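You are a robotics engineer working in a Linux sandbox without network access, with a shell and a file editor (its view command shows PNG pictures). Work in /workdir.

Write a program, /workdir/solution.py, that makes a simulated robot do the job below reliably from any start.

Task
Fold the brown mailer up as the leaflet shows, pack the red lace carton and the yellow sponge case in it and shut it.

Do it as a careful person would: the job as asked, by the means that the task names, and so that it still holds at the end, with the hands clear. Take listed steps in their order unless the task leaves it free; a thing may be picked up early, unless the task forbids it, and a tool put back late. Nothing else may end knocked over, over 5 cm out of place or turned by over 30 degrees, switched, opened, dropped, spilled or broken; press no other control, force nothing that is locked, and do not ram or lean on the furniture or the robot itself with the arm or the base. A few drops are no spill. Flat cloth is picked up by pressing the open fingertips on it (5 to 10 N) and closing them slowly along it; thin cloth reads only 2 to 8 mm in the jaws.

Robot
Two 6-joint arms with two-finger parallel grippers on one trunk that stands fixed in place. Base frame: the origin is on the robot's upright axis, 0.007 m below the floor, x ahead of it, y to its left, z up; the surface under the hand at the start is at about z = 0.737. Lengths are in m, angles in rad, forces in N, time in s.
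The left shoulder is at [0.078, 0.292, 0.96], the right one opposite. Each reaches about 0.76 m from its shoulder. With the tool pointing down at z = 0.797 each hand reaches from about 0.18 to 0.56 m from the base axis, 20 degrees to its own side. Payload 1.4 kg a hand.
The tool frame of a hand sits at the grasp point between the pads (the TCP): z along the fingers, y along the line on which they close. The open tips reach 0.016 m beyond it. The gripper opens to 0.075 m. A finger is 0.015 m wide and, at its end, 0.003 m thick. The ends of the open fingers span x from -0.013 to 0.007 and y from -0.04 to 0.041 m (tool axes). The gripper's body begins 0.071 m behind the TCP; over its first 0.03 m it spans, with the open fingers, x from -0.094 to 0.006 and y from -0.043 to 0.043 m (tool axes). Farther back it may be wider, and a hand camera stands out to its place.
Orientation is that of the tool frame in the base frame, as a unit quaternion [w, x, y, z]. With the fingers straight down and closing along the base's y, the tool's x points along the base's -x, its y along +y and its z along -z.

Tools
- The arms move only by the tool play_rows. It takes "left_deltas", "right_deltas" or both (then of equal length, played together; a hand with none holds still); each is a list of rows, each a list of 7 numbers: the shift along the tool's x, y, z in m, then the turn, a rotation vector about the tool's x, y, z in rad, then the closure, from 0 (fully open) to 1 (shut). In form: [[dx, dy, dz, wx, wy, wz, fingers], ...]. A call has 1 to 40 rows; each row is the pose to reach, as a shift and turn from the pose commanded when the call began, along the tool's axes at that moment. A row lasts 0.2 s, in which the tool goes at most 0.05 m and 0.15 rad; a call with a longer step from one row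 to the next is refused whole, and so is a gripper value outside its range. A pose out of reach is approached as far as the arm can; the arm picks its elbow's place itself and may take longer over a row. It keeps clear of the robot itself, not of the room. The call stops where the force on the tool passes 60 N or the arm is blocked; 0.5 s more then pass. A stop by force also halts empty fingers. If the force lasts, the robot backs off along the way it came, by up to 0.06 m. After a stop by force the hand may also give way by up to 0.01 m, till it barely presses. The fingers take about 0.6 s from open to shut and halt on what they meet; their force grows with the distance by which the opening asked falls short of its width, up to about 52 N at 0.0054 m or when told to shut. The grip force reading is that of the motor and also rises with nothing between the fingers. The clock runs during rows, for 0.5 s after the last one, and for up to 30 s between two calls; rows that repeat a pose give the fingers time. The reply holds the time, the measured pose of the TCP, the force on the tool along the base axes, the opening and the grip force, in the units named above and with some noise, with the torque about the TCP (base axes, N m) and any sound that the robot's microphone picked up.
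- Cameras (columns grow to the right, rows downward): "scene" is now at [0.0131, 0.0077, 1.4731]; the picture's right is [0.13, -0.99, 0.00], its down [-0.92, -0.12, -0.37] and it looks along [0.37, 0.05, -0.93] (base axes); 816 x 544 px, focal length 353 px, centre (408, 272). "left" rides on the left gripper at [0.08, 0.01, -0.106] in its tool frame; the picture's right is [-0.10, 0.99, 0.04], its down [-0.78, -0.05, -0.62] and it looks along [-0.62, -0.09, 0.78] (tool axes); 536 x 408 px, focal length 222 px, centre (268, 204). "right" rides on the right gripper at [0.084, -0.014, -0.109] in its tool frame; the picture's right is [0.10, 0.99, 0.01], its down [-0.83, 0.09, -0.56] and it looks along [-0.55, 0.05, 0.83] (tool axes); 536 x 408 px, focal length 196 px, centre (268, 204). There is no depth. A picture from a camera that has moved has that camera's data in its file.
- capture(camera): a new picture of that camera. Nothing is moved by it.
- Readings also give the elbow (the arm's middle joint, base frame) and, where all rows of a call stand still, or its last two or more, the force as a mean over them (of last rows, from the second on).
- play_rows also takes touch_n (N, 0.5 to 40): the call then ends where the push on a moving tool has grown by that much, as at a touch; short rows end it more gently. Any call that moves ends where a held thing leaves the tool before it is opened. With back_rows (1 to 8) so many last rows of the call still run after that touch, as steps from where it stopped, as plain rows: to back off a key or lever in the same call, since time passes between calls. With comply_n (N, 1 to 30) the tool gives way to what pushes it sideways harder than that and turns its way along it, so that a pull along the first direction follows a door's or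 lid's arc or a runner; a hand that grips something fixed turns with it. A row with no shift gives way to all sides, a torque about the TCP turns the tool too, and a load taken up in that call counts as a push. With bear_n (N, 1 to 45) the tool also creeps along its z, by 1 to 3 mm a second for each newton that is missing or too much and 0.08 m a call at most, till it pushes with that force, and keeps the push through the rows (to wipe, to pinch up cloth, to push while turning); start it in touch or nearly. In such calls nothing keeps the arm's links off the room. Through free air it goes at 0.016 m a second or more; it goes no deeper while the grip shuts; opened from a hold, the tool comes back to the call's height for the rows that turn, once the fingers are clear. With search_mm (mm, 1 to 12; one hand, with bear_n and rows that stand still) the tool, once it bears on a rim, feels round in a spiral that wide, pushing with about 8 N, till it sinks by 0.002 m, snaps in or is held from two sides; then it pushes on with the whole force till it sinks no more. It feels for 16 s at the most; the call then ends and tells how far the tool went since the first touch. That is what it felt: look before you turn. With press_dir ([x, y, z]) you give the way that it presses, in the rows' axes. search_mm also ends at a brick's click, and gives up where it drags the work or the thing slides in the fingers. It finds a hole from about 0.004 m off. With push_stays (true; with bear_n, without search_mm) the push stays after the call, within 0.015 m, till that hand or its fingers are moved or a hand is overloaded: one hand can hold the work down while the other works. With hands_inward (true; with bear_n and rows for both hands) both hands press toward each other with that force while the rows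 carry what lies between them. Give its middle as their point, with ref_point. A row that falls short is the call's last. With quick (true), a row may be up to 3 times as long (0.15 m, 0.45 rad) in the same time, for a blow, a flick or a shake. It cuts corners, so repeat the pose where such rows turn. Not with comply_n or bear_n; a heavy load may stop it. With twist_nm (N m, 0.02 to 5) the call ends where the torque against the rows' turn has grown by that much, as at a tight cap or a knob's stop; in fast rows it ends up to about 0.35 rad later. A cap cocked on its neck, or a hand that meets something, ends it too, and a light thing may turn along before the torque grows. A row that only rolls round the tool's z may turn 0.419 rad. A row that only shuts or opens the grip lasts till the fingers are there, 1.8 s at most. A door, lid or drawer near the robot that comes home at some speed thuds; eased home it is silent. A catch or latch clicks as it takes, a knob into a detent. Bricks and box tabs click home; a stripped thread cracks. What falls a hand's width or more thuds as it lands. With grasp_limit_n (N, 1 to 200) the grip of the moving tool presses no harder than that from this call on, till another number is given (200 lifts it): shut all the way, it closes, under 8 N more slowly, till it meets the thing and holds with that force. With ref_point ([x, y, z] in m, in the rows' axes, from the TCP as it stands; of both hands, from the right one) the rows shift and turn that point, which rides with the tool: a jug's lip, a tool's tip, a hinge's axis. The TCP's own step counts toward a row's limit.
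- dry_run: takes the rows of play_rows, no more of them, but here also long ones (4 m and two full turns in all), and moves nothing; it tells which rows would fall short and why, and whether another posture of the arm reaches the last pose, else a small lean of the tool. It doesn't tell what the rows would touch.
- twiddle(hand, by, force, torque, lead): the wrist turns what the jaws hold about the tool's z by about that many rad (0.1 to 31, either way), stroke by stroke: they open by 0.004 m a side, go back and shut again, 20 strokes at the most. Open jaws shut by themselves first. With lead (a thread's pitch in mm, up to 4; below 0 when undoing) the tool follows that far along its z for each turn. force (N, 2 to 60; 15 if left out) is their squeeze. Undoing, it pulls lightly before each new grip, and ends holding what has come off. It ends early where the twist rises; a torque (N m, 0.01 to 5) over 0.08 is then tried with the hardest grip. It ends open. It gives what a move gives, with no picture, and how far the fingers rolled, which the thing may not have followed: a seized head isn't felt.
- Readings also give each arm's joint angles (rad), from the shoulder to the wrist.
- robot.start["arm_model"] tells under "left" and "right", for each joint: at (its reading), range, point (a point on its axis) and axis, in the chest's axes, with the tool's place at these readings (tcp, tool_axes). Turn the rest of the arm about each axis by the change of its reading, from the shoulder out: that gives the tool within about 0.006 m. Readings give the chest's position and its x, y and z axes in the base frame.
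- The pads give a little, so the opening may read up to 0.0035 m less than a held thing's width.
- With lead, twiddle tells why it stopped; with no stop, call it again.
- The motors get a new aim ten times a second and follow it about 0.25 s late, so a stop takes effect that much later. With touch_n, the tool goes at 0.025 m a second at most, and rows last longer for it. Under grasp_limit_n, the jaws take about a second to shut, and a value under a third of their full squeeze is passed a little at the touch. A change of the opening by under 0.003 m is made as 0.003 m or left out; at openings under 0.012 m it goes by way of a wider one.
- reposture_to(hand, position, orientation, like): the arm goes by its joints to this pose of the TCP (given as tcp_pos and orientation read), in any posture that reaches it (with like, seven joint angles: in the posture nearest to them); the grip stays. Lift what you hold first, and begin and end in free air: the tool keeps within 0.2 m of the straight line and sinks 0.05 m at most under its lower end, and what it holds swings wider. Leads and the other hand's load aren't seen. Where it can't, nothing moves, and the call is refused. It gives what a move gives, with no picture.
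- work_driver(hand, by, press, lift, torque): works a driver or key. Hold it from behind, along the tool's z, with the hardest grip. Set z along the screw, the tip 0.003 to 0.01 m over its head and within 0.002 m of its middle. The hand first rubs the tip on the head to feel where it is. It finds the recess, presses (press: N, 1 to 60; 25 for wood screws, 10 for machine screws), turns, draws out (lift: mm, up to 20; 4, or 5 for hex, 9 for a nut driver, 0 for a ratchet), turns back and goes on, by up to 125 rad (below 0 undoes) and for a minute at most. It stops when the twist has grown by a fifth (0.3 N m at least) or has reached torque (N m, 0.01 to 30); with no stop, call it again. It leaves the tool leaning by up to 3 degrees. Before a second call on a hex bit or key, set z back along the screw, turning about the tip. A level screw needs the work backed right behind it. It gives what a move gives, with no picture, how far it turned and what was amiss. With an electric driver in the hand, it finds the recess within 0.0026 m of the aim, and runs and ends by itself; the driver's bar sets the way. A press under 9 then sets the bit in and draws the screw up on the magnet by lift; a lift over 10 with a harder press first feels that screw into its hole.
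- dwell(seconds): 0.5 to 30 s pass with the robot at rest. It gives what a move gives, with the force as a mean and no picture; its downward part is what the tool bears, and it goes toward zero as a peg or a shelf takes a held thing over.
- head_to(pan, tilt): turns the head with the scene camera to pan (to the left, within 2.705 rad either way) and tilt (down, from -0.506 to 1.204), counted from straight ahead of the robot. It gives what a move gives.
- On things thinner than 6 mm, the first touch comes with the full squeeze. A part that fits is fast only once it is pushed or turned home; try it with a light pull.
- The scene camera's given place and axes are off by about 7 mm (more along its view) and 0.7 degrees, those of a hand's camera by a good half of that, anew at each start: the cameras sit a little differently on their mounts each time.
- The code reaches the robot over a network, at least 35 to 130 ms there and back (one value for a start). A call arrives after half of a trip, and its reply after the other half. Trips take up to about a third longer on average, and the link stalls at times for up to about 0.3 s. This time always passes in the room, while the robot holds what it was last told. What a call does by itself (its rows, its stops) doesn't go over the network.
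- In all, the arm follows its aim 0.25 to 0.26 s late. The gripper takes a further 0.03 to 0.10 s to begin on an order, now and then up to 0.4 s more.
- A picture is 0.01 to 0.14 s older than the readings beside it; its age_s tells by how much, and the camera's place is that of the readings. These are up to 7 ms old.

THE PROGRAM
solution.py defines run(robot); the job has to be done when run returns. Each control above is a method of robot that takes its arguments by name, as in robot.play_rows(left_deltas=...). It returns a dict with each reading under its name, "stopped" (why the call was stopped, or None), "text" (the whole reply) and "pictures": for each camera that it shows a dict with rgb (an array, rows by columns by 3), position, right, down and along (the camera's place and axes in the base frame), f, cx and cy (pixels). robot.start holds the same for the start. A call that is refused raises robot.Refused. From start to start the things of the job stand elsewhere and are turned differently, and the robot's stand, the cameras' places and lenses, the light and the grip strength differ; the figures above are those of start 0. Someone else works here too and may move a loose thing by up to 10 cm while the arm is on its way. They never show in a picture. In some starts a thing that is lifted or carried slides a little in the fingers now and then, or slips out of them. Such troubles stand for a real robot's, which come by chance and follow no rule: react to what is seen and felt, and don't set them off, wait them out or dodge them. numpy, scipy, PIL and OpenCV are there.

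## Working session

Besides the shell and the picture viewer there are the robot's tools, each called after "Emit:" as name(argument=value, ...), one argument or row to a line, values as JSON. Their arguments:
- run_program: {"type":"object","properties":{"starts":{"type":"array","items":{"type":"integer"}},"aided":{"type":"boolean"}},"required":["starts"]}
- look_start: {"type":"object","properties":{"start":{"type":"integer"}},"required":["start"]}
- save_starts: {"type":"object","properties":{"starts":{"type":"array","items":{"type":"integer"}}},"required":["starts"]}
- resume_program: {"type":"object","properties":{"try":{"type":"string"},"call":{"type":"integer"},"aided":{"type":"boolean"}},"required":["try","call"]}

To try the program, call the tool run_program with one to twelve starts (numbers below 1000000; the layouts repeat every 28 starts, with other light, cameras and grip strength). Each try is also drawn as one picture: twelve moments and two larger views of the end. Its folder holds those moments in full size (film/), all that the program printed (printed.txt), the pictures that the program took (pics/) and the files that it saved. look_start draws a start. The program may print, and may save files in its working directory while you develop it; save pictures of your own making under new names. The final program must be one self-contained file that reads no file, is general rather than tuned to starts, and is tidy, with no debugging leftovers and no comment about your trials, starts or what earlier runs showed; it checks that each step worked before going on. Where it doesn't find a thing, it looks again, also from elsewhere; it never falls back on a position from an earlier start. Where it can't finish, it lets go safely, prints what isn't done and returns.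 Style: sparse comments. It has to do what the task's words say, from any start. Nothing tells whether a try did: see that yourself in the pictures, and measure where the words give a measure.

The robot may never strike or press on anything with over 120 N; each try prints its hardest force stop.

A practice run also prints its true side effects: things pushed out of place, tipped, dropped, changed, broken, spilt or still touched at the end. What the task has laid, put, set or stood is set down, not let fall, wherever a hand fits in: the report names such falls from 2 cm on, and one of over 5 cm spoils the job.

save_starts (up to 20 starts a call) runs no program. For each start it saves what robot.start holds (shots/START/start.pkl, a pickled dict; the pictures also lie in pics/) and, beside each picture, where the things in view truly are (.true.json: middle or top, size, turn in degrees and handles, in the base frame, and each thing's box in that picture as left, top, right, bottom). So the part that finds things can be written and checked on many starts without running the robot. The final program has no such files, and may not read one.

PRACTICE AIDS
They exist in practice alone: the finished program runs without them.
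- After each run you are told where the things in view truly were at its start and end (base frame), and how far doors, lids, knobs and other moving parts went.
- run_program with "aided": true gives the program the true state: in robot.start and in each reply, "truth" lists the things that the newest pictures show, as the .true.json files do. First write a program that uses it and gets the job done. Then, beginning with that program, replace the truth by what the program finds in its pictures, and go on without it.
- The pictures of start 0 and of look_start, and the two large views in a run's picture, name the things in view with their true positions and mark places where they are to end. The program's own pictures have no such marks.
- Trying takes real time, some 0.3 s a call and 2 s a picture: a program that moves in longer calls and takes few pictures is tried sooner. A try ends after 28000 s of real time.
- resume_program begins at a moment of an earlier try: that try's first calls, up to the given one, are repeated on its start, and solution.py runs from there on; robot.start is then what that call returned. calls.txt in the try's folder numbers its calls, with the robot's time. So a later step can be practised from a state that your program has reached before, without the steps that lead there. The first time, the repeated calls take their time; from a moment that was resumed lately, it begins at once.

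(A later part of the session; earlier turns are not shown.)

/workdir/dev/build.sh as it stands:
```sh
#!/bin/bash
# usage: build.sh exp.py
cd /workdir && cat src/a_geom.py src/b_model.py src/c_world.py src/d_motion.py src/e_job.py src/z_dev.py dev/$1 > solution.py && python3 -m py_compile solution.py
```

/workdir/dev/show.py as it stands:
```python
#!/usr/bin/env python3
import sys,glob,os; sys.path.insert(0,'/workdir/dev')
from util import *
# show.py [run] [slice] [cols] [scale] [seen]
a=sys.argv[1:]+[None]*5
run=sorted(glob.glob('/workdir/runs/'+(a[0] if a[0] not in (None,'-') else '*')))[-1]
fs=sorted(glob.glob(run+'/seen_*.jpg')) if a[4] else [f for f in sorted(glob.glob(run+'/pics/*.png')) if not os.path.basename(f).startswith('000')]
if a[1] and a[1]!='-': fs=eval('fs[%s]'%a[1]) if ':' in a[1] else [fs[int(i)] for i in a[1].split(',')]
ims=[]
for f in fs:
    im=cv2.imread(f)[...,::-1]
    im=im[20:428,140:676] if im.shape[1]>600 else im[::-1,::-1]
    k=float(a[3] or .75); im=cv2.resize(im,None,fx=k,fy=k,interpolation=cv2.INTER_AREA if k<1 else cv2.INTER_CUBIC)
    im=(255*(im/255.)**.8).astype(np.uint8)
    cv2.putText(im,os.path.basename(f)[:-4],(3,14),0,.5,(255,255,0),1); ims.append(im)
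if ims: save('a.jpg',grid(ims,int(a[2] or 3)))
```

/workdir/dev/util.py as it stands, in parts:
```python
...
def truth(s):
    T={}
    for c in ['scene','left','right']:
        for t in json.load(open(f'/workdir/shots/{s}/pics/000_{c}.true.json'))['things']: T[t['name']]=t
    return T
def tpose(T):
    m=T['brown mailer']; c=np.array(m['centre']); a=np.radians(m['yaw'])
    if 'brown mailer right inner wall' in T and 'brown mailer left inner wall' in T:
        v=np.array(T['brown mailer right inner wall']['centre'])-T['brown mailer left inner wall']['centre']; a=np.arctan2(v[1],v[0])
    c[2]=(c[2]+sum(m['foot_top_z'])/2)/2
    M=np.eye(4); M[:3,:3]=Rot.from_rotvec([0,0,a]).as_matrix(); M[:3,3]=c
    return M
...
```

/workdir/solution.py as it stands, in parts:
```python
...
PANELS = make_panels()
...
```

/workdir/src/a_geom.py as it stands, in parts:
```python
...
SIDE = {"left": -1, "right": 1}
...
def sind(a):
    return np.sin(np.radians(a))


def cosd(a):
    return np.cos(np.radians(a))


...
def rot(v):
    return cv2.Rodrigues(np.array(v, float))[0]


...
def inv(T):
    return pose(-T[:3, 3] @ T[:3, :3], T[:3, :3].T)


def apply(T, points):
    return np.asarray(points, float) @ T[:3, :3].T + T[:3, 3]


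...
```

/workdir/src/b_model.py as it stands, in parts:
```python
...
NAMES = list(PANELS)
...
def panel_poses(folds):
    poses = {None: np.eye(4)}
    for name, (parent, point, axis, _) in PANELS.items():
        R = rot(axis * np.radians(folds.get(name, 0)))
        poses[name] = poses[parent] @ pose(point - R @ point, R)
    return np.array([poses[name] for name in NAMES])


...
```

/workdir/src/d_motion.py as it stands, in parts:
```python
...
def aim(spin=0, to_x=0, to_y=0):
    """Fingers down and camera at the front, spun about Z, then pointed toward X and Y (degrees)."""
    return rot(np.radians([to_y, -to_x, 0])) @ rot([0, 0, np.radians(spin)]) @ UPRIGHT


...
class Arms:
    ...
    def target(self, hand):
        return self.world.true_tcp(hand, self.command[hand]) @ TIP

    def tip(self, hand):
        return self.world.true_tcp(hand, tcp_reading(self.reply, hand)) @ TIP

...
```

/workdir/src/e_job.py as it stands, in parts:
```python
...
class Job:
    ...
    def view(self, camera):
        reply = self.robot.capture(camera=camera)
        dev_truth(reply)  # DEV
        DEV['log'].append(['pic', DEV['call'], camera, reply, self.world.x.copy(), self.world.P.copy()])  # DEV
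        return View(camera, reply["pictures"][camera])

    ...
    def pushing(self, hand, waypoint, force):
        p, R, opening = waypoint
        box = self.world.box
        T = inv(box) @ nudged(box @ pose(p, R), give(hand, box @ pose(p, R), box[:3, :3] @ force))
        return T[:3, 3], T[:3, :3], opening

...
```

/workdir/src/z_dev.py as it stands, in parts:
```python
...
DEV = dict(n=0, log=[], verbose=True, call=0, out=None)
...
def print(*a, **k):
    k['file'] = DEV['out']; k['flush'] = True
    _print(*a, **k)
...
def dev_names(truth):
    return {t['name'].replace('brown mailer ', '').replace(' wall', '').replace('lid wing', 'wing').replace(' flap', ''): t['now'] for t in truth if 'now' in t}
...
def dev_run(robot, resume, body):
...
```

Emit:
resume_program(
  try="006_start13",
  call=17,
  aided=true,
)

```text
start 13: the program ran to its end; ended at 266 s after 129 calls; force stops 0; side effects: mailer is still touched; picture: runs/019_start13/film.png
truly, at the start (base frame, m): brown mailer middle [0.386, 0.013, 0.733], turned -95.0 degrees; red lace carton middle [0.41, 0.41, 0.741], turned 165.0 degrees; brown mailer inside top [0.39, 0.013, 0.735], turned -95.0 degrees; yellow sponge case middle [0.406, -0.316, 0.741], turned -24.0 degrees; brown mailer right front ear middle [0.278, -0.113, 0.733], turned to -0.0 degrees (shut 90.0, open 0.0); brown mailer left wall top middle [0.402, 0.187, 0.733], turned to 0.0 degrees (shut 90.0, open 0.0); brown mailer left outer wall middle [0.399, 0.152, 0.733], turned to 0.0 degrees (shut 90.0, open 0.0); brown mailer left front ear middle [0.302, 0.156, 0.733], turned to -0.0 degrees (shut 90.0, open 0.0); brown mailer right outer wall middle [0.374, -0.126, 0.733], turned to 0.0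 degrees (shut 90.0, open 0.0); brown mailer left inner wall middle [0.405, 0.221, 0.733], turned to 0.0 degrees (shut 90.0, open 0.0); brown mailer right wall top middle [0.371, -0.161, 0.733], turned to 0.0 degrees (shut 90.0, open 0.0); brown mailer right inner wall middle [0.368, -0.195, 0.733], turned to 0.0 degrees (shut 90.0, open 0.0); brown mailer front wall middle [0.289, 0.022, 0.733], turned to 0.0 degrees (shut 90.0, open 0.0); brown mailer left back ear middle [0.495, 0.139, 0.733], turned to 0.0 degrees (shut 90.0, open 0.0); brown mailer right back ear middle [0.471, -0.13, 0.733], turned to 0.0 degrees (shut 90.0, open 0.0); brown mailer back wall middle [0.484, 0.004, 0.733], turned to -0.0 degrees (shut 90.0, open 0.0)
truly, at the end (base frame, m): brown mailer middle [0.385, 0.01, 0.733], turned -95.0 degrees; red lace carton middle [0.41, 0.41, 0.741], turned 165.0 degrees; brown mailer inside top [0.389, 0.01, 0.735], turned -95.0 degrees; yellow sponge case middle [0.406, -0.316, 0.741], turned -24.0 degrees; brown mailer right front ear middle [0.277, -0.115, 0.734], turned to 0.5 degrees (shut 90.0, open 0.0); brown mailer left outer wall middle [0.398, 0.149, 0.733], turned to 0.0 degrees (shut 90.0, open 0.0); brown mailer right outer wall middle [0.373, -0.129, 0.733], turned to -0.0 degrees (shut 90.0, open 0.0); brown mailer left wall top middle [0.401, 0.184, 0.733], turned to -0.0 degrees (shut 90.0, open 0.0); brown mailer right wall top middle [0.369, -0.164, 0.733], turned to -0.0 degrees (shut 90.0, open 0.0); brown mailer left back ear middle [0.494, 0.135, 0.733], turned to 0.0 degrees (shut 90.0, open 0.0); brown mailer right inner wall middle [0.366, -0.198, 0.733], turned to 0.0 degrees (shut 90.0, open 0.0); brown mailer left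 front ear middle [0.301, 0.153, 0.733], turned to 0.0 degrees (shut 90.0, open 0.0); brown mailer left inner wall middle [0.405, 0.218, 0.733], turned to 0.0 degrees (shut 90.0, open 0.0); brown mailer back wall middle [0.483, 0.001, 0.733], turned to 0.0 degrees (shut 90.0, open 0.0); brown mailer front wall middle [0.288, 0.019, 0.733], turned to 0.0 degrees (shut 90.0, open 0.0); brown mailer right back ear middle [0.469, -0.133, 0.733], turned to -0.0 degrees (shut 90.0, open 0.0)
truly, parts that move: brown mailer right front ear turns from 90 (shut) to 0 (open) degrees: -0 at the start, -0 to 7 on the way, 0.5 at the end; brown mailer left wall top turns from 90 (shut) to 0 (open) degrees: 0 at the start, 0 to 0 on the way, -0 at the end; brown mailer left outer wall turns from 90 (shut) to 0 (open) degrees: 0 at the start, 0 to 0 on the way, 0 at the end; brown mailer left front ear turns from 90 (shut) to 0 (open) degrees: -0 at the start, -0 to -0 on the way, 0 at the end; brown mailer right outer wall turns from 90 (shut) to 0 (open) degrees: 0 at the start, 0 to 0 on the way, -0 at the end; brown mailer left inner wall turns from 90 (shut) to 0 (open) degrees: 0 at the start, 0 to 0 on the way, 0 at the end; brown mailer right wall top turns from 90 (shut) to 0 (open) degrees: 0 at the start, 0 to 0 on the way, -0 at the end; brown mailer right inner wall turns from 90 (shut) to 0 (open) degrees: 0 at the start, 0 to 0 on the way, 0 at the end
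```

```bash
cd /workdir && dev/log
```

```text
/workdir/runs/019_start13
#18 t19 | L [-80,1,62] e[0,1,2] F[-1,-2,1] w0 | R [201,-85,60] e[1,0,0] F[-1,-1,0] w40 
#19 t22 | L [-79,-1,1] e[1,-1,13] F[-11,-1,24] w0 
  TRUE [0.386, 0.013, 0.733] -95.0 tilt 0 
w 0 tilt -10 ty 0 F 2 [176.2 -86.5  -4.4] [165.1 -85.1   3.2] 1.0 1.0 1.0 1.0 [165.1 -85.1   3.2]
w 0 tilt -10 ty 0 F 7 [174.4 -86.   -3.9] [166.4 -86.3   3.6] 6.7 6.7 6.7 6.8 [166.4 -86.3   3.6]
w 0 tilt 0 ty 0 F 2 [177.5 -85.8  -5. ] [167.4 -86.    3.1] 5.9 5.9 5.9 5.9 [167.4 -86.    3.1]
w 0 tilt 0 ty 0 F 7 [175.9 -85.8  -4.5] [166.4 -85.8   3.8] 6.7 7.0 7.0 7.0 [166.4 -85.8   3.8]
w 0 tilt 10 ty 0 F 2 [176.7 -87.3  -5.1] [164.9 -83.3   3.8] 0.2 0.2 0.2 0.2 [164.9 -83.3   3.8]
w 0 tilt 10 ty 0 F 7 [175.1 -86.9  -4.9] [166.3 -85.6   3.2] 5.9 6.0 6.0 6.0 [166.3 -85.6   3.2]
w 0 tilt 20 ty 0 F 2 [177.3 -88.4  -7.3] [165.4 -83.3   5. ] 0.3 0.3 0.3 0.3 [165.4 -83.3   5. ]
w 0 tilt 20 ty 0 F 7 [170.1 -87.6  -5.3] [158.2 -84.1   8.2] 1.0 1.0 1.0 1.0 [158.2 -84.1   8.2]
w 60 tilt 7 ty 0 F 2 [173.8 -87.2  -4.6] [165.6 -85.1   3.9] 6.4 6.4 6.4 6.4 [165.6 -85.1   3.9]
w 60 tilt 7 ty 0 F 7 [172.4 -86.3  -4.5] [164.4 -86.    3.1] 6.1 6.1 6.1 6.1 [164.4 -86.    3.1]
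w 60 tilt 15 ty 0 F 2 [174.5 -87.6  -5. ] [162.2 -83.1   4.9] 0.0 0.0 0.0 0.0 [162.2 -83.1   4.9]
w 60 tilt 15 ty 0 F 7 [172.2 -87.5  -5. ] [165.1 -86.3   4.2] 6.2 6.2 6.2 6.2 [165.1 -86.3   4.2]
w 60 tilt 25 ty 0 F 2 [174.2 -88.8  -6.8] [162.7 -84.4   3.8] 0.1 0.1 0.1 0.1 [162.7 -84.4   3.8]
w 60 tilt 25 ty 0 F 7 [173.3 -88.8  -6.2] [165.9 -85.6   4.3] 5.9 5.9 5.9 5.9 [165.9 -85.6   4.3]
w 0 tilt 7 ty -20 F 4 [171.9 -88.4  -1.5] [169.5 -88.7   4.3] 4.0 4.0 4.0 4.0 [169.5 -88.7   4.3]
w 60 tilt 10 ty -20 F 4 [172.4 -87.3  -1.5] [166.9 -87.2   5. ] 4.9 5.3 5.3 5.3 [166.9 -87.2   5. ]
w 0 tilt 7 ty -10 F 4 [175.2 -87.   -3.6] [168.9 -85.7   3.6] 5.2 5.7 5.7 5.7 [168.9 -85.7   3.6]
w 60 tilt 10 ty -10 F 4 [173.1 -85.5  -3.1] [166.7 -85.6   3.4] 4.9 4.9 4.9 4.9 [166.7 -85.6   3.4]
```

```bash
cd /workdir && cat > dev/x.py <<'E'
def pad(p,R,w,toward):
    y=R[:,1]*np.sign(R[:,1]@toward)
    return (np.array(p)+y*w/2,R,w)
def pry(j,h,name,X,Y,r,tilt,F,w=60,ty=0,follow=0):
    s=SIDE[h]; print('PRY',h,name,'w',w,'tilt',tilt,'ty',ty,'F',F,follow)
    def P(x,z,t,fx=0,fz=0): return j.pushing(h,pad((s*x,Y,z),rot([0,np.radians(s*t),0])@aim(0,0,ty),w,(-s,0,0)),(s*fx,0,fz))
    def lower(q,d): return (q[0]-[0,0,d],*q[1:])
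    def where(): return apply(inv(j.world.box)@j.arms.tip(h),[0,-s*w/2,0])*[s,1,1]
    def state():
        f=dev_names(j.arms.reply['truth']); T=panel_poses(f)[NAMES.index(h+' '+name)]
        e=apply(T,[s*X0,Y,0])*[s,1,1]; return np.degrees(np.arcsin(s*T[2,0])), where()-e
    go=lambda v,n,p: j.go(v,n,**{h:p})
    X0=X; X+=3*(w==0)
    try:
        go(150,0,[P(X+8,70,tilt),P(X+8,15,tilt)]); j.view(h)
        go(50,0,[P(X+7,-10,tilt),lower(P(X-3,0,tilt,-7),12)])
        go(12,0,[lower(P(X-3,0,tilt,-7),4)])
        for a in range(4,45,4):
            go(12,0,[lower(P(X-3-r+r*cosd(a),r*sind(a),tilt-follow*a,-F*cosd(a),-F*sind(a)),4)])
            b,d=state(); print(' %.0f(%.1f %.1f)'%(b,d[0],d[2]),end='')
            if d[2]>5: break
    except Exception as e: print(repr(e))
    T=inv(j.world.box)@j.arms.target(h)
    go(80,0,[(T[:3,3]+[s*35,0,10],T[:3,:3],w),P(X+15,70,tilt)]); print(' rest',state()[0])
def body(j):
    L=aim(0,25,0)
    j.go(left=[((-80,0,60),L,0)],right=[((200,-85,60),aim(0,-20,0),40)])
    j.go(60,1,left=[((-80,0,10),L,0),((-80,0,-12),L,0)])
    DEV['verbose']=False
    pry(j,'right','front ear',168,-85,63,0,7,0)
    pry(j,'right','back ear',168,85,63,0,3,0,10)
    pry(j,'right','inner',240,0,80,0,7,0)
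    j.go(left=[((-70,0,60),L,0),((-200,0,80),L,40)],right=[((150,0,120),aim(0,-25,0),0)])
    L=aim(0,-25,0)
    j.go(80,1,right=[((70,0,100),L,0),((70,0,10),L,0),((70,0,-12),L,0)])
    pry(j,'left','front ear',168,-85,63,-10,7,0)
    pry(j,'left','back ear',168,85,63,7,7,75,10)
    pry(j,'left','inner',240,0,80,7,7,75)
def run(robot): dev_run(robot, ('006_start13',17), body)
E
dev/build.sh x.py
```

```text
(no output)
```

Emit:
resume_program(
  try="006_start13",
  call=17,
  aided=true,
)

```text
start 13: the program ran to its end; ended at 122 s after 84 calls; force stops 0; side effects: mailer is still touched; picture: runs/020_start13/film.png
truly, at the start (base frame, m): brown mailer middle [0.386, 0.013, 0.733], turned -95.0 degrees; red lace carton middle [0.41, 0.41, 0.741], turned 165.0 degrees; brown mailer inside top [0.39, 0.013, 0.735], turned -95.0 degrees; yellow sponge case middle [0.406, -0.316, 0.741], turned -24.0 degrees; brown mailer right front ear middle [0.278, -0.113, 0.733], turned to -0.0 degrees (shut 90.0, open 0.0); brown mailer left wall top middle [0.402, 0.187, 0.733], turned to 0.0 degrees (shut 90.0, open 0.0); brown mailer left outer wall middle [0.399, 0.152, 0.733], turned to 0.0 degrees (shut 90.0, open 0.0); brown mailer left front ear middle [0.302, 0.156, 0.733], turned to -0.0 degrees (shut 90.0, open 0.0); brown mailer right outer wall middle [0.374, -0.126, 0.733], turned to 0.0 degrees (shut 90.0, open 0.0); brown mailer left inner wall middle [0.405, 0.221, 0.733], turned to 0.0 degrees (shut 90.0, open 0.0); brown mailer right wall top middle [0.371, -0.161, 0.733], turned to 0.0 degrees (shut 90.0, open 0.0); brown mailer right inner wall middle [0.368, -0.195, 0.733], turned to 0.0 degrees (shut 90.0, open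 0.0); brown mailer front wall middle [0.289, 0.022, 0.733], turned to 0.0 degrees (shut 90.0, open 0.0); brown mailer left back ear middle [0.495, 0.139, 0.733], turned to 0.0 degrees (shut 90.0, open 0.0); brown mailer right back ear middle [0.471, -0.13, 0.733], turned to 0.0 degrees (shut 90.0, open 0.0); brown mailer back wall middle [0.484, 0.004, 0.733], turned to -0.0 degrees (shut 90.0, open 0.0)
truly, at the end (base frame, m): brown mailer middle [0.386, 0.013, 0.733], turned -95.0 degrees; red lace carton middle [0.41, 0.41, 0.741], turned 165.0 degrees; brown mailer inside top [0.39, 0.013, 0.735], turned -95.0 degrees; yellow sponge case middle [0.406, -0.316, 0.741], turned -24.0 degrees; brown mailer right outer wall middle [0.374, -0.127, 0.733], turned to 0.1 degrees (shut 90.0, open 0.0); brown mailer left inner wall middle [0.405, 0.221, 0.734], turned to -0.9 degrees (shut 90.0, open 0.0); brown mailer left wall top middle [0.402, 0.187, 0.734], turned to 0.1 degrees (shut 90.0, open 0.0); brown mailer right wall top middle [0.371, -0.161, 0.733], turned to -0.2 degrees (shut 90.0, open 0.0); brown mailer right front ear middle [0.278, -0.113, 0.735], turned to 2.5 degrees (shut 90.0, open 0.0); brown mailer right back ear middle [0.47, -0.13, 0.733], turned to 0.2 degrees (shut 90.0, open 0.0); brown mailer left outer wall middle [0.399, 0.152, 0.734], turned to 0.8 degrees (shut 90.0, open 0.0); brown mailer front wall middle [0.289, 0.022, 0.733], turned to 0.0 degrees (shut 90.0, open 0.0); brown mailer back wall middle [0.484, 0.004, 0.733], turned to -0.0 degrees (shut 90.0, open 0.0); brown mailer right inner wall middle [0.368, -0.195, 0.733], turned to 0.0 degrees (shut 90.0, open 0.0); brown mailer left front ear middle [0.302, 0.155, 0.741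], turned to 13.9 degrees (shut 90.0, open 0.0); brown mailer left back ear middle [0.494, 0.138, 0.739], turned to 11.1 degrees (shut 90.0, open 0.0)
truly, parts that move: brown mailer right front ear turns from 90 (shut) to 0 (open) degrees: -0 at the start, -0 to 17.8 on the way, 2.5 at the end; brown mailer left wall top turns from 90 (shut) to 0 (open) degrees: 0 at the start, 0 to 14.3 on the way, 0.1 at the end; brown mailer left outer wall turns from 90 (shut) to 0 (open) degrees: 0 at the start, 0 to 6.8 on the way, 0.8 at the end; brown mailer left front ear turns from 90 (shut) to 0 (open) degrees: -0 at the start, -0 to 38.4 on the way, 13.9 at the end; brown mailer right outer wall turns from 90 (shut) to 0 (open) degrees: 0 at the start, 0 to 6.2 on the way, 0.1 at the end; brown mailer left inner wall turns from 90 (shut) to 0 (open) degrees: 0 at the start, -0.9 to 13.8 on the way, -0.9 at the end; brown mailer right wall top turns from 90 (shut) to 0 (open) degrees: 0 at the start, -0.2 to 7.3 on the way, -0.2 at the end; brown mailer right inner wall turns from 90 (shut) to 0 (open) degrees: 0 at the start, 0 to 6.9 on the way, 0 at the end
```

```bash
cd /workdir && dev/log
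```

```text
/workdir/runs/020_start13
#18 t19 | L [-80,1,62] e[0,1,2] F[-1,-2,1] w0 | R [201,-85,60] e[1,0,0] F[-1,-1,0] w40 
#19 t22 | L [-79,-1,1] e[1,-1,13] F[-11,-1,24] w0 
PRY right front ear w 0 tilt 0 ty 0 F 7 0
  TRUE [0.386, 0.013, 0.733] -95.0 tilt 0 
 2(-2.0 -3.3) 6(-2.0 -3.3) 10(-2.2 -3.0) 14(-2.2 -2.9) 18(-2.5 -2.7) 2(-17.4 17.8) rest 2.5
PRY right back ear w 0 tilt 0 ty 10 F 3 0
  TRUE [0.386, 0.013, 0.733] -95.0 tilt 0 
 1(-1.1 -0.8) 4(-1.4 -1.4) 8(-1.3 -1.0) 0(-7.8 12.1) rest 0.2
PRY right inner w 0 tilt 0 ty 0 F 7 0
  TRUE [0.386, 0.013, 0.733] -95.0 tilt 0 Rfe=2
 2(-1.1 -3.5) 6(-1.4 -3.7) 10(-1.6 -3.9) 13(-1.6 -3.7) 16(-1.5 -4.0) 20(-2.0 -3.7) -0(-21.0 32.4) rest -0.09999999999999999
PRY left front ear w 0 tilt -10 ty 0 F 7 0
  TRUE [0.386, 0.012, 0.733] -95.0 tilt 0 Rfe=2
 -0(-0.7 0.2) 3(-0.7 0.2) 7(-1.0 0.2) 11(-1.4 0.3) 15(-1.4 0.2) 18(-1.7 0.1) 22(-1.8 0.0) 26(-2.0 -0.1) 30(-1.9 -0.1) 34(-1.8 -0.2) 38(-1.6 -0.8) rest 13.899999999999999
PRY left back ear w 75 tilt 7 ty 10 F 7 0
  TRUE [0.386, 0.013, 0.733] -95.0 tilt 0 Rfe=2
 -0(-3.7 2.4) 0(-4.1 3.0) 3(-4.0 3.0) 7(-4.1 3.1) 12(-4.3 2.4) 15(-4.5 2.6) 18(-4.3 2.9) 24(-4.4 2.2) 26(-4.4 2.4) 29(-4.7 2.4) 33(-4.6 2.2) rest 11.099999999999996
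PRY left inner w 75 tilt 7 ty 0 F 7 0
  TRUE [0.386, 0.013, 0.733] -95.0 tilt 0 Lfe=14 Lbe=11 Rfe=2
 -0(-2.4 0.4) 2(-2.7 1.0) 6(-2.5 0.6) 10(-3.0 0.5) 15(-2.8 0.5) 19(-2.9 0.2) 23(-3.0 0.2) 27(-3.2 0.4) 31(-3.1 0.4) 35(-3.2 -0.1) -0(-32.0 47.5) rest -2.096767097271041e-17
```

```bash
cd /workdir && cat > dev/x.py <<'E'
def pry(j,h,name,X,Y,r,tilt,F,ty=10,spin=12,lift=10):
    s=SIDE[h]; print('PRY',h,name,'tilt',tilt,'ty',ty,'F',F,spin)
    c=np.array([6,s*3,0])
    def P(x,z,t,fx=0,fz=0):
        R=rot([0,np.radians(s*t),0])@aim(-s*spin,0,ty)
        return j.pushing(h,((s*x,Y,z)-R@c,R,0),(s*fx,0,fz))
    def lower(q,d): return (q[0]-[0,0,d],*q[1:])
    def where(): return apply(inv(j.world.box)@j.arms.tip(h),c)*[s,1,1]
    def state():
        f=dev_names(j.arms.reply['truth']); T=panel_poses(f)[NAMES.index(h+' '+name)]
        e=apply(T,[s*X,Y,0])*[s,1,1]; return np.degrees(np.arcsin(s*T[2,0])), where()-e
    def rep(k=''):
        b,d=state(); print(' %s:%.0f(%.1f %.1f)'%(k,b,d[0],d[2]),end=''); return d
    go=lambda v,n,p: j.go(v,n,**{h:p})
    try:
        go(150,0,[P(X+8,70,tilt),P(X+8,15,tilt)]); j.view(h)
        go(50,0,[P(X+7,-10,tilt),lower(P(X-3,0,tilt,-7),12)]); rep()
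        Q=lambda a,t: lower(P(X-3-r+r*cosd(a),r*sind(a),t,-F*cosd(a),-F*sind(a)),3)
        go(12,0,[Q(0,tilt),Q(lift,tilt)]); rep()
        for t in range(0,60,10):
            go(12,0,[Q(lift,t)])
            if rep(t)[2]>5: break
    except Exception as e: print(repr(e))
    T=inv(j.world.box)@j.arms.target(h)
    go(80,0,[(T[:3,3]+[s*35,0,10],T[:3,:3],0),P(X+15,70,tilt)]); print(' rest',state()[0])
def body(j):
    L=aim(0,25,0)
    j.go(left=[((-80,0,60),L,0)],right=[((200,-85,60),aim(0,-20,0),40)])
    j.go(60,1,left=[((-80,0,10),L,0),((-80,0,-12),L,0)])
    DEV['verbose']=False
    pry(j,'right','front ear',168,-80,63,-8,6,ty=5)
    pry(j,'right','back ear',168,85,63,-8,6)
    pry(j,'right','inner',240,0,80,-8,6)
    j.go(left=[((-70,0,60),L,0),((-200,0,80),L,40)],right=[((150,0,120),aim(0,-25,0),0)])
    L=aim(0,-25,0)
    j.go(80,1,right=[((70,0,100),L,0),((70,0,10),L,0),((70,0,-12),L,0)])
    pry(j,'left','front ear',168,-80,63,-8,6,ty=5)
    pry(j,'left','back ear',168,85,63,-8,9)
    pry(j,'left','inner',240,0,80,-8,9)
def run(robot): dev_run(robot, ('006_start13',17), body)
E
dev/build.sh x.py; python3 -c "
import sys; sys.path.insert(0,'/workdir')
from solution import *
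print(aim()@[6,3,0])"
```

```text
[-3. -6.  0.]
```

Emit:
resume_program(
  try="006_start13",
  call=17,
  aided=true,
)

```text
start 13: the program ran to its end; ended at 90 s after 45 calls; force stops 0; side effects: mailer is still touched; picture: runs/021_start13/film.png
truly, at the start (base frame, m): brown mailer middle [0.386, 0.013, 0.733], turned -95.0 degrees; red lace carton middle [0.41, 0.41, 0.741], turned 165.0 degrees; brown mailer inside top [0.39, 0.013, 0.735], turned -95.0 degrees; yellow sponge case middle [0.406, -0.316, 0.741], turned -24.0 degrees; brown mailer right front ear middle [0.278, -0.113, 0.733], turned to -0.0 degrees (shut 90.0, open 0.0); brown mailer left wall top middle [0.402, 0.187, 0.733], turned to 0.0 degrees (shut 90.0, open 0.0); brown mailer left outer wall middle [0.399, 0.152, 0.733], turned to 0.0 degrees (shut 90.0, open 0.0); brown mailer left front ear middle [0.302, 0.156, 0.733], turned to -0.0 degrees (shut 90.0, open 0.0); brown mailer right outer wall middle [0.374, -0.126, 0.733], turned to 0.0 degrees (shut 90.0, open 0.0); brown mailer left inner wall middle [0.405, 0.221, 0.733], turned to 0.0 degrees (shut 90.0, open 0.0); brown mailer right wall top middle [0.371, -0.161, 0.733], turned to 0.0 degrees (shut 90.0, open 0.0); brown mailer right inner wall middle [0.368, -0.195, 0.733], turned to 0.0 degrees (shut 90.0, open 0.0); brown mailer front wall middle [0.289, 0.022, 0.733], turned to 0.0 degrees (shut 90.0, open 0.0); brown mailer left back ear middle [0.495, 0.139, 0.733], turned to 0.0 degrees (shut 90.0, open 0.0); brown mailer right back ear middle [0.471, -0.13, 0.733], turned to 0.0 degrees (shut 90.0, open 0.0); brown mailer back wall middle [0.484, 0.004, 0.733], turned to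 -0.0 degrees (shut 90.0, open 0.0)
truly, at the end (base frame, m): brown mailer middle [0.386, 0.013, 0.733], turned -95.0 degrees; red lace carton middle [0.41, 0.41, 0.741], turned 165.0 degrees; brown mailer inside top [0.39, 0.012, 0.735], turned -95.0 degrees; yellow sponge case middle [0.406, -0.316, 0.741], turned -24.0 degrees; brown mailer right outer wall middle [0.374, -0.127, 0.733], turned to 0.0 degrees (shut 90.0, open 0.0); brown mailer left inner wall middle [0.405, 0.221, 0.733], turned to 0.0 degrees (shut 90.0, open 0.0); brown mailer right wall top middle [0.371, -0.161, 0.733], turned to 0.7 degrees (shut 90.0, open 0.0); brown mailer right front ear middle [0.278, -0.113, 0.733], turned to 0.0 degrees (shut 90.0, open 0.0); brown mailer right back ear middle [0.471, -0.13, 0.733], turned to 0.2 degrees (shut 90.0, open 0.0); brown mailer left wall top middle [0.402, 0.187, 0.733], turned to -0.0 degrees (shut 90.0, open 0.0); brown mailer front wall middle [0.289, 0.022, 0.733], turned to 0.0 degrees (shut 90.0, open 0.0); brown mailer back wall middle [0.484, 0.004, 0.733], turned to 0.0 degrees (shut 90.0, open 0.0); brown mailer right inner wall middle [0.368, -0.196, 0.734], turned to 0.7 degrees (shut 90.0, open 0.0); brown mailer left outer wall middle [0.399, 0.152, 0.733], turned to 0.0 degrees (shut 90.0, open 0.0); brown mailer left back ear middle [0.495, 0.139, 0.733], turned to -0.0 degrees (shut 90.0, open 0.0); brown mailer left front ear middle [0.302, 0.156, 0.734], turned to 0.7 degrees (shut 90.0, open 0.0)
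truly, parts that move: brown mailer right front ear turns from 90 (shut) to 0 (open) degrees: -0 at the start, -0 to 8.5 on the way, 0 at the end; brown mailer left wall top turns from 90 (shut) to 0 (open) degrees: 0 at the start, 0 to 0 on the way, -0 at the end; brown mailer left outer wall turns from 90 (shut) to 0 (open) degrees: 0 at the start, 0 to 0 on the way, 0 at the end; brown mailer left front ear turns from 90 (shut) to 0 (open) degrees: -0 at the start, -0 to 5.7 on the way, 0.7 at the end; brown mailer right outer wall turns from 90 (shut) to 0 (open) degrees: 0 at the start, 0 to 0 on the way, 0 at the end; brown mailer left inner wall turns from 90 (shut) to 0 (open) degrees: 0 at the start, 0 to 0 on the way, 0 at the end; brown mailer right wall top turns from 90 (shut) to 0 (open) degrees: 0 at the start, 0 to 0.7 on the way, 0.7 at the end; brown mailer right inner wall turns from 90 (shut) to 0 (open) degrees: 0 at the start, 0 to 0.7 on the way, 0.7 at the end
```

```bash
cd /workdir && dev/log
```

```text
/workdir/runs/021_start13
#18 t19 | L [-80,1,62] e[0,1,2] F[-1,-2,1] w0 | R [201,-85,60] e[1,0,0] F[-1,-1,0] w40 
#19 t22 | L [-79,-1,1] e[1,-1,13] F[-10,-1,23] w0 
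PRY right front ear tilt -8 ty 5 F 6 12
  TRUE [0.386, 0.013, 0.733] -95.0 tilt 0 
 :0(4.5 -5.0) :8(-5.4 -2.2) 0:0(-17.3 9.5) rest 0.0
PRY right back ear tilt -8 ty 10 F 6 12
  TRUE [0.386, 0.013, 0.733] -95.0 tilt 0 
 :0(2.3 -3.9) :6(-5.4 -1.8) 0:8(-5.5 -1.8) 10:7(-5.0 -1.7) 20:8(-4.4 -2.2) 30:10(-3.9 -2.9) 40:0(-9.9 11.3) rest 0.2
PRY right inner tilt -8 ty 10 F 6 12
  TRUE [0.386, 0.013, 0.733] -95.0 tilt 0 
 :0(4.3 -5.6) :1(-18.2 8.5) 0:1(-17.8 9.7) rest 1.4
PRY left front ear tilt -8 ty 5 F 6 12
  TRUE [0.386, 0.012, 0.733] -95.0 tilt 0 Rtop=1 Rinner=1
 :-0(5.0 -3.1) :5(-4.0 1.3) 0:6(-3.8 1.1) 10:1(-11.4 8.7) rest 0.7
PRY left back ear tilt -8 ty 10 F 9 12
  TRUE [0.386, 0.013, 0.733] -95.0 tilt 0 Rtop=1 Rinner=1
 :-0(1.1 -1.7) :-0(-25.6 5.4) 0:-0(-27.2 9.3) rest -0.0
PRY left inner tilt -8 ty 10 F 9 12
  TRUE [0.386, 0.013, 0.733] -95.0 tilt 0 Lfe=1 Rtop=1 Rinner=1
 :-0(4.1 -2.7) :-0(-24.8 8.5) 0:-0(-24.6 11.1) rest -0.0
```

```bash
cd /workdir && python3 - <<'E'
import sys; sys.path.insert(0,'dev')
from util import *
from solution import PANELS, in_polygon
for s in range(28):
    T=truth(s); M=tpose(T); o='%2d %4.0f %4.0f %4.0f'%(s,M[0,3]*1000,M[1,3]*1000,np.degrees(np.arctan2(M[1,0],M[0,0]))+90)
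    for n in ('red lace carton','yellow sponge case'):
        if n in T: t=T[n]; o+=' | %4.0f %4.0f %4.0f'%(t['centre'][0]*1000,t['centre'][1]*1000,t['yaw']%180)
        else: o+=' |       -       '
    print(o,end='\n' if s%2 else '   ||  ')
E
```

```text
 0  301   52   15 |  296  432   14 |  341 -282  173   ||   1  351  -13   -5 |  405  379   86 |  340 -344   24
 2  402  -77   -7 |  331  293   80 |  400 -414   68   ||   3  340  -49    8 |  350  299  113 |  362 -417  117
 4  458  -63  -33 |  506  242  134 |  483 -385  100   ||   5  338  -94  -53 |  392  267   66 |  331 -421   40
 6  342   86    3 |  283  425  151 |  356 -250  178   ||   7  429  -84   19 |  473  277  106 |  464 -451   84
 8  315  -47   -4 |  389  291   97 |  299 -406   11   ||   9  374  -28    4 |  346  283   51 |  363 -463  161
10  380 -124    8 |  434  281  109 |  319 -490   62   ||  11  399  -60    7 |  331  341   77 |  519 -398   25
12  397    2   18 |  347  332   97 |  350 -339  139   ||  13  386   13   -5 |  410  410  165 |  406 -316  156
14  329  -85   -9 |  373  314   60 |  387 -413  146   ||  15  360  -61  -14 |  372  286  100 |  391 -431  159
16  379 -124   -9 |  346  310   36 |  463 -389   48   ||  17  390  -28   -6 |  543  359  129 |  342 -357  151
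18  410  -29    5 |  387  351   27 |  389 -376   29   ||  19  389   43   -7 |  337  441  102 |  445 -331  105
20  396  -14  -20 |  453  365   85 |  417 -395   54   ||  21  415   -7   -1 |  452  403  175 |  421 -311   46
22  407   75  -24 |  370  448   97 |  367 -324  138   ||  23  442 -106   26 |  484  329  135 |  439 -432   62
24  313   54   27 |  358  349   42 |  409 -373   83   ||  25  339  -26   22 |  396  353   77 |  340 -440   33
26  359  -21   40 |  343  351  141 |  404 -387   94   ||  27  358  -15   10 |  299  344   35 |  403 -311   57
```

```bash
cd /workdir && cat > dev/x.py <<'E'
def pry(j,h,out,X,Y,r,top,F=7,tilt=7,w=75,ty=0,keep=14):
    s=SIDE[h]; print('PRY',h,out,X,Y)
    Z=rot([0,0,np.radians(out)])
    def P(x,z,t,a=0,f=0,d=0):
        R=Z@rot([0,np.radians(s*t),0])@aim(0,0,ty)
        q=j.pushing(h,(Z@(s*x,Y,z)+R[:,1]*s*w/2,R,w),-f*Z@(s*cosd(a),0,sind(a)))
        return (q[0]-[0,0,d],*q[1:])
    go=lambda v,n,p: j.go(v,n,**{h:p})
    try:
        go(150,0,[P(X+8,70,tilt),P(X+8,15,tilt)]); j.view(h)
        go(50,0,[P(X+7,-10,tilt),P(X-3,0,tilt,0,F,12)])
        go(12,0,[P(X-3-r+r*cosd(a),r*sind(a),tilt-max(a-keep,0),a,F,4) for a in range(0,top+1,5)])
    except Exception as e: print(repr(e))
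    T=inv(j.world.box)@j.arms.target(h)
    go(80,0,[(T[:3,3]+Z@[s*35,0,25],T[:3,:3],w),P(X+15,90,tilt)])
def body(j):
    L=aim(0,25,0)
    j.go(left=[((-90,0,60),L,0)],right=[((200,-85,60),aim(0,-20,0),40)])
    j.go(60,1,left=[((-90,0,10),L,0),((-90,0,-12),L,0)])
    pry(j,'right',0,168,85,63,45,ty=10)
    pry(j,'right',0,240,0,80,60)
    j.go(left=[((-70,0,60),L,0),((-200,0,80),L,40)],right=[((150,0,120),aim(0,-25,0),0)])
    L=aim(0,-25,0)
    j.go(80,1,right=[((90,0,100),L,0),((90,0,10),L,0),((90,0,-12),L,0)])
    pry(j,'left',0,168,85,63,45,ty=10)
    pry(j,'left',0,240,0,80,60)
    pry(j,'left',90,129.5,70,63,45)
def run(robot): dev_run(robot, ('006_start13',17), body)
E
dev/build.sh x.py
```

```text
(no output)
```

Emit:
resume_program(
  try="006_start13",
  call=17,
  aided=true,
)

```text
start 13: the program ran to its end; ended at 73 s after 24 calls; force stops 0; side effects: mailer is still touched; picture: runs/022_start13/film.png
truly, at the start (base frame, m): brown mailer middle [0.386, 0.013, 0.733], turned -95.0 degrees; red lace carton middle [0.41, 0.41, 0.741], turned 165.0 degrees; brown mailer inside top [0.39, 0.013, 0.735], turned -95.0 degrees; yellow sponge case middle [0.406, -0.316, 0.741], turned -24.0 degrees; brown mailer right front ear middle [0.278, -0.113, 0.733], turned to -0.0 degrees (shut 90.0, open 0.0); brown mailer left wall top middle [0.402, 0.187, 0.733], turned to 0.0 degrees (shut 90.0, open 0.0); brown mailer left outer wall middle [0.399, 0.152, 0.733], turned to 0.0 degrees (shut 90.0, open 0.0); brown mailer left front ear middle [0.302, 0.156, 0.733], turned to -0.0 degrees (shut 90.0, open 0.0); brown mailer right outer wall middle [0.374, -0.126, 0.733], turned to 0.0 degrees (shut 90.0, open 0.0);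 brown mailer left inner wall middle [0.405, 0.221, 0.733], turned to 0.0 degrees (shut 90.0, open 0.0); brown mailer right wall top middle [0.371, -0.161, 0.733], turned to 0.0 degrees (shut 90.0, open 0.0); brown mailer right inner wall middle [0.368, -0.195, 0.733], turned to 0.0 degrees (shut 90.0, open 0.0); brown mailer front wall middle [0.289, 0.022, 0.733], turned to 0.0 degrees (shut 90.0, open 0.0); brown mailer left back ear middle [0.495, 0.139, 0.733], turned to 0.0 degrees (shut 90.0, open 0.0); brown mailer right back ear middle [0.471, -0.13, 0.733], turned to 0.0 degrees (shut 90.0, open 0.0); brown mailer back wall middle [0.484, 0.004, 0.733], turned to -0.0 degrees (shut 90.0, open 0.0)
truly, at the end (base frame, m): brown mailer middle [0.386, 0.013, 0.733], turned -95.0 degrees; red lace carton middle [0.41, 0.41, 0.741], turned 165.0 degrees; brown mailer inside top [0.39, 0.013, 0.735], turned -95.0 degrees; yellow sponge case middle [0.406, -0.316, 0.741], turned -24.0 degrees; brown mailer right outer wall middle [0.374, -0.126, 0.734], turned to 0.7 degrees (shut 90.0, open 0.0); brown mailer right wall top middle [0.371, -0.161, 0.734], turned to -0.1 degrees (shut 90.0, open 0.0); brown mailer right front ear middle [0.278, -0.113, 0.733], turned to 0.0 degrees (shut 90.0, open 0.0); brown mailer right back ear middle [0.471, -0.129, 0.741], turned to 15.7 degrees (shut 90.0, open 0.0); brown mailer left inner wall middle [0.405, 0.221, 0.734], turned to -1.6 degrees (shut 90.0, open 0.0); brown mailer right inner wall middle [0.368, -0.195, 0.734], turned to -0.1 degrees (shut 90.0, open 0.0); brown mailer left wall top middle [0.402, 0.187, 0.733], turned to 3.1 degrees (shut 90.0, open 0.0); brown mailer left outer wall middle [0.399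, 0.152, 0.733], turned to 0.0 degrees (shut 90.0, open 0.0); brown mailer front wall middle [0.289, 0.022, 0.733], turned to 0.0 degrees (shut 90.0, open 0.0); brown mailer back wall middle [0.484, 0.004, 0.733], turned to 0.0 degrees (shut 90.0, open 0.0); brown mailer left back ear middle [0.495, 0.138, 0.741], turned to 14.9 degrees (shut 90.0, open 0.0); brown mailer left front ear middle [0.302, 0.156, 0.733], turned to 0.0 degrees (shut 90.0, open 0.0)
truly, parts that move: brown mailer right front ear turns from 90 (shut) to 0 (open) degrees: -0 at the start, -0 to -0 on the way, 0 at the end; brown mailer left wall top turns from 90 (shut) to 0 (open) degrees: 0 at the start, 0 to 3.1 on the way, 3.1 at the end; brown mailer left outer wall turns from 90 (shut) to 0 (open) degrees: 0 at the start, 0 to 0 on the way, 0 at the end; brown mailer left front ear turns from 90 (shut) to 0 (open) degrees: -0 at the start, -0 to -0 on the way, 0 at the end; brown mailer right outer wall turns from 90 (shut) to 0 (open) degrees: 0 at the start, 0 to 0.8 on the way, 0.7 at the end; brown mailer left inner wall turns from 90 (shut) to 0 (open) degrees: 0 at the start, -1.6 to 0 on the way, -1.6 at the end; brown mailer right wall top turns from 90 (shut) to 0 (open) degrees: 0 at the start, -0.1 to 0 on the way, -0.1 at the end; brown mailer right inner wall turns from 90 (shut) to 0 (open) degrees: 0 at the start, -0.1 to 0 on the way, -0.1 at the end
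```

```bash
cd /workdir && dev/log
```

```text
/workdir/runs/022_start13
#18 t19 | L [-90,1,61] e[0,1,1] F[-1,-4,2] w0 | R [201,-85,60] e[1,0,0] F[-1,-1,0] w40 
#19 t22 | L [-89,-1,1] e[1,-1,13] F[-10,-1,24] w0 
PRY right 0 168 85
#20 t24 | R [139,86,21] e[0,1,1] F[0,0,2] w75 
  TRUE [0.386, 0.013, 0.733] -95.0 tilt 0 
#22 t26 | R [135,84,0] e[26,-2,4] F[9,-4,17] w75 
#23 t30 | R [113,83,25] e[17,-2,7] F[12,-7,3] w75 Rbe=41
#24 t32 | R [146,85,94] e[1,0,0] F[-3,7,0] w75 Rbe=16
PRY right 0 240 0
#25 t34 | R [211,1,20] e[0,1,0] F[1,-1,4] w75 
  TRUE [0.386, 0.013, 0.733] -95.0 tilt 0 Rbe=16
#27 t36 | R [207,-1,-2] e[24,-3,3] F[8,-1,19] w75 
#28 t43 | R [155,2,31] e[0,0,0] F[4,-5,2] w75 
#29 t45 | R [217,0,94] e[-1,0,-1] F[-1,4,0] w75 
#30 t47 | L [-199,0,79] e[1,0,-1] F[-1,2,-1] w40 | R [151,0,119] e[1,0,-1] F[0,-1,-1] w0 
#31 t50 | R [90,-2,-2] e[0,-2,10] F[9,-2,21] w0 
PRY left 0 168 85
#32 t52 | L [-139,86,21] e[0,1,2] F[0,-2,2] w75 
  TRUE [0.386, 0.013, 0.733] -95.0 tilt 0 Rbe=16 Router=1
#34 t54 | L [-134,83,3] e[-25,-2,8] F[-7,-3,20] w75 
#35 t58 | L [-115,84,26] e[-19,-1,8] F[-9,-6,3] w75 Lbe=40
#36 t60 | L [-146,84,93] e[0,-1,-1] F[1,6,-1] w75 Lbe=15
PRY left 0 240 0
#37 t62 | L [-211,1,21] e[-1,1,2] F[0,-1,2] w75 
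  TRUE [0.386, 0.013, 0.733] -95.0 tilt 0 Lbe=15 Rbe=16 Router=1
#39 t64 | L [-207,-1,1] e[-24,-1,7] F[-7,2,20] w75 
#40 t71 | L [-155,2,31] e[0,1,1] F[-4,-3,1] w75 Ltop=3 Linner=-2
#41 t73 | L [-218,1,95] e[0,1,1] F[2,6,-2] w75 
PRY left 90 129.5 70
left [[ -0.1  -1.    0.1 288. ]
 [ -1.    0.1  -0.   93. ]
 [ -0.   -0.1  -1.  825. ]
 [  0.    0.    0.    1. ]] [0.7 0.2 2.3 0.5 1.6 2.1]
Failed("a pose is out of the left arm's range")
left [[ -0.1  -1.    0.1 281. ]
 [ -1.    0.1  -0.   93.6]
 [ -0.   -0.1  -1.  845. ]
 [  0.    0.    0.    1. ]] [0.7 0.1 2.3 0.6 1.6 2.1]
Traceback (most recent call last):
  File "solution.py", line 647, in dev_run
    body(job)
  File "solution.py", line 687, in body
    pry(j,'left',90,129.5,70,63,45)
  File "solution.py", line 675, in pry
    go(80,0,[(T[:3,3]+Z@[s*35,0,25],T[:3,:3],w),P(X+15,90,tilt)])
  File "solution.py", line 668, in <lambda>
    go=lambda v,n,p: j.go(v,n,**{h:p})
  File "solution.py", line 537, in go
    self.arms.move(self.world.box, paths, speed, settle)
  File "solution.py", line 495, in move
    rows = {h: [(self.world.command_for(h, T @ inv(TIP)), opening)
  File "solution.py", line 327, in command_for
    raise Failed(f"a pose is out of the {hand} arm's range")
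<run_path>.Failed: a pose is out of the left arm's range
```

```bash
cd /workdir && cat > dev/x.py <<'E'
def body(j):
    j.go(100,0,right=[((90,0,40),aim(0,-25,0),0),((90,-45,40),aim(0,-25,10),0),((90,-45,-12),aim(0,-25,10),0)])
    R=aim(0,45,10)
    def P(x,r,a,d=0): return ((-x,66.5+r*cosd(a)+d*sind(a),r*sind(a)-d*cosd(a)),R,0)
    j.go(100,0,left=[((-190,105,60),R,0),((-185,105,4),R,0)])
    j.view('scene')
    j.go(40,0,left=[((-150,105,4),R,0)])
    j.go(40,0,left=[((-130,112,8),R,0)])
    j.go(40,0,left=[((-115,115,8),R,0)])
    j.go(40,0,left=[((-105,115,8),R,0)])
    j.go(40,0,left=[((-95,115,8),R,0)])
    j.view('scene')
    for a in (20,40,60,80):
        j.go(40,0,left=[P(98,50,a)])
        j.view('scene')
    j.go(40,0,left=[P(98,50,20),P(200,50,20)])
    j.view('scene')
def run(robot): dev_run(robot, ('022_start13',41), body)
E
dev/build.sh x.py
```

```text
(no output)
```

Emit:
resume_program(
  try="022_start13",
  call=41,
  aided=true,
)

```text
start 13: the program ran to its end; ended at 94 s after 19 calls; force stops 0; side effects: mailer is still touched; picture: runs/023_start13/film.png
truly, at the start (base frame, m): brown mailer middle [0.386, 0.013, 0.733], turned -95.0 degrees; red lace carton middle [0.41, 0.41, 0.741], turned 165.0 degrees; brown mailer inside top [0.39, 0.013, 0.735], turned -95.0 degrees; yellow sponge case middle [0.406, -0.316, 0.741], turned -24.0 degrees; brown mailer right front ear middle [0.278, -0.113, 0.733], turned to -0.0 degrees (shut 90.0, open 0.0); brown mailer left wall top middle [0.402, 0.187, 0.733], turned to 0.0 degrees (shut 90.0, open 0.0); brown mailer left outer wall middle [0.399, 0.152, 0.733], turned to 0.0 degrees (shut 90.0, open 0.0); brown mailer left front ear middle [0.302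, 0.156, 0.733], turned to -0.0 degrees (shut 90.0, open 0.0); brown mailer right outer wall middle [0.374, -0.126, 0.733], turned to 0.0 degrees (shut 90.0, open 0.0); brown mailer left inner wall middle [0.405, 0.221, 0.733], turned to 0.0 degrees (shut 90.0, open 0.0); brown mailer right wall top middle [0.371, -0.161, 0.733], turned to 0.0 degrees (shut 90.0, open 0.0); brown mailer right inner wall middle [0.368, -0.195, 0.733], turned to 0.0 degrees (shut 90.0, open 0.0); brown mailer front wall middle [0.289, 0.022, 0.733], turned to 0.0 degrees (shut 90.0, open 0.0); brown mailer left back ear middle [0.495, 0.139, 0.733], turned to 0.0 degrees (shut 90.0, open 0.0); brown mailer right back ear middle [0.471, -0.13, 0.733], turned to 0.0 degrees (shut 90.0, open 0.0); brown mailer back wall middle [0.484, 0.004, 0.733], turned to -0.0 degrees (shut 90.0, open 0.0)
truly, at the end (base frame, m): brown mailer middle [0.391, 0.01, 0.733], turned -98.0 degrees; red lace carton middle [0.41, 0.41, 0.741], turned 165.0 degrees; brown mailer inside top [0.395, 0.009, 0.735], turned -98.0 degrees; yellow sponge case middle [0.406, -0.316, 0.741], turned -24.0 degrees; brown mailer right front ear middle [0.276, -0.11, 0.733], turned to 0.0 degrees (shut 90.0, open 0.0); brown mailer right outer wall middle [0.371, -0.129, 0.734], turned to 0.6 degrees (shut 90.0, open 0.0); brown mailer left back ear middle [0.505, 0.12, 0.755], turned to 47.4 degrees (shut 90.0, open 0.0); brown mailer left inner wall middle [0.422, 0.217, 0.735], turned to -1.5 degrees (shut 90.0, open 0.0); brown mailer right wall top middle [0.366, -0.163, 0.734], turned to -0.1 degrees (shut 90.0, open 0.0); brown mailer front wall middle [0.295, 0.024, 0.733], turned to 0.0 degrees (shut 90.0,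 open 0.0); brown mailer left wall top middle [0.417, 0.183, 0.734], turned to 3.3 degrees (shut 90.0, open 0.0); brown mailer left outer wall middle [0.412, 0.148, 0.733], turned to -0.0 degrees (shut 90.0, open 0.0); brown mailer right inner wall middle [0.361, -0.197, 0.734], turned to -0.1 degrees (shut 90.0, open 0.0); brown mailer left lid wing middle [0.603, 0.101, 0.733], turned to 0.0 degrees (shut 90.0, open 0.0); brown mailer right back ear middle [0.468, -0.136, 0.741], turned to 15.7 degrees (shut 90.0, open 0.0); brown mailer back wall middle [0.489, -0.004, 0.733], turned to 0.1 degrees (shut 90.0, open 0.0)
truly, parts that move: brown mailer right front ear turns from 90 (shut) to 0 (open) degrees: -0 at the start, -0 to -0 on the way, 0 at the end; brown mailer left wall top turns from 90 (shut) to 0 (open) degrees: 0 at the start, 0 to 3.3 on the way, 3.3 at the end; brown mailer left outer wall turns from 90 (shut) to 0 (open) degrees: 0 at the start, 0 to 0 on the way, -0 at the end; brown mailer left front ear turns from 90 (shut) to 0 (open) degrees: -0 at the start, -0 to -0 on the way, 0 at the end; brown mailer right outer wall turns from 90 (shut) to 0 (open) degrees: 0 at the start, 0 to 0.8 on the way, 0.6 at the end; brown mailer left inner wall turns from 90 (shut) to 0 (open) degrees: 0 at the start, -1.6 to 0 on the way, -1.5 at the end; brown mailer right wall top turns from 90 (shut) to 0 (open) degrees: 0 at the start, -0.1 to 0 on the way, -0.1 at the end; brown mailer right inner wall turns from 90 (shut) to 0 (open) degrees: 0 at the start, -0.1 to 0 on the way, -0.1 at the end
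```

```bash
cd /workdir && dev/log; dev/show.py - -6: 3 .8
```

```text
/workdir/runs/023_start13
#42 t76 | R [83,-46,-1] e[-7,-1,11] F[11,-2,26] w0 Lbe=15 Ltop=3 Linner=-2 Rbe=16
#43 t78 | L [-187,106,5] e[-2,1,1] F[2,-6,2] w0 
  TRUE [0.386, 0.013, 0.733] -95.0 tilt 0 Lbe=15 Ltop=3 Linner=-2 Rbe=16 Router=1
#45 t80 | L [-154,105,3] e[-4,0,-1] F[-5,4,0] w0 Lbe=19
#46 t81 | L [-132,113,8] e[-2,1,0] F[-2,-4,2] w0 Lbe=43
#47 t82 | L [-118,113,11] e[-3,-2,3] F[-4,-1,6] w0 Lbe=56
#48 t83 | L [-110,116,7] e[-5,1,-1] F[-2,0,0] w0 Lbe=63
#49 t84 | L [-104,118,4] e[-9,3,-4] F[-4,4,0] w0 | r [82,-46,-1] e[-8,-1,11] F[10,0,22] w0 Lbe=64
  TRUE [0.388, 0.012, 0.733] -96.0 tilt 0 Lbe=64 Ltop=3 Linner=-2
#51 t85 | L [-105,117,10] e[-7,3,-7] F[-2,5,-3] w0 back=1
  TRUE [0.39, 0.011, 0.733] -97.0 tilt 0 back=1 Lbe=64 Ltop=3 Linner=-2 Rbe=16
#53 t86 | L [-105,107,26] e[-7,2,-6] F[-2,7,-2] w0 Lbe=77
  TRUE [0.391, 0.01, 0.733] -98.0 tilt 0 Lbe=77 Ltop=3 Linner=-2 Rbe=16
#55 t87 | L [-103,93,38] e[-5,1,-5] F[-2,6,-2] w0 Lbe=86
  TRUE [0.391, 0.01, 0.733] -98.0 tilt 0 Lbe=86 Ltop=3 Linner=-2 Rbe=16
#57 t89 | L [-102,76,46] e[-4,0,-3] F[0,8,-4] w0 Lbe=88
  TRUE [0.391, 0.01, 0.733] -98.0 tilt 0 Lbe=88 Ltop=3 Linner=-2 Rbe=16
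#59 t94 | L [-201,113,18] e[-1,0,1] F[1,-5,1] w0 Lbe=47
  TRUE [0.391, 0.01, 0.733] -98.0 tilt 0 Lbe=47 Ltop=3 Linner=-2 Rbe=16
```

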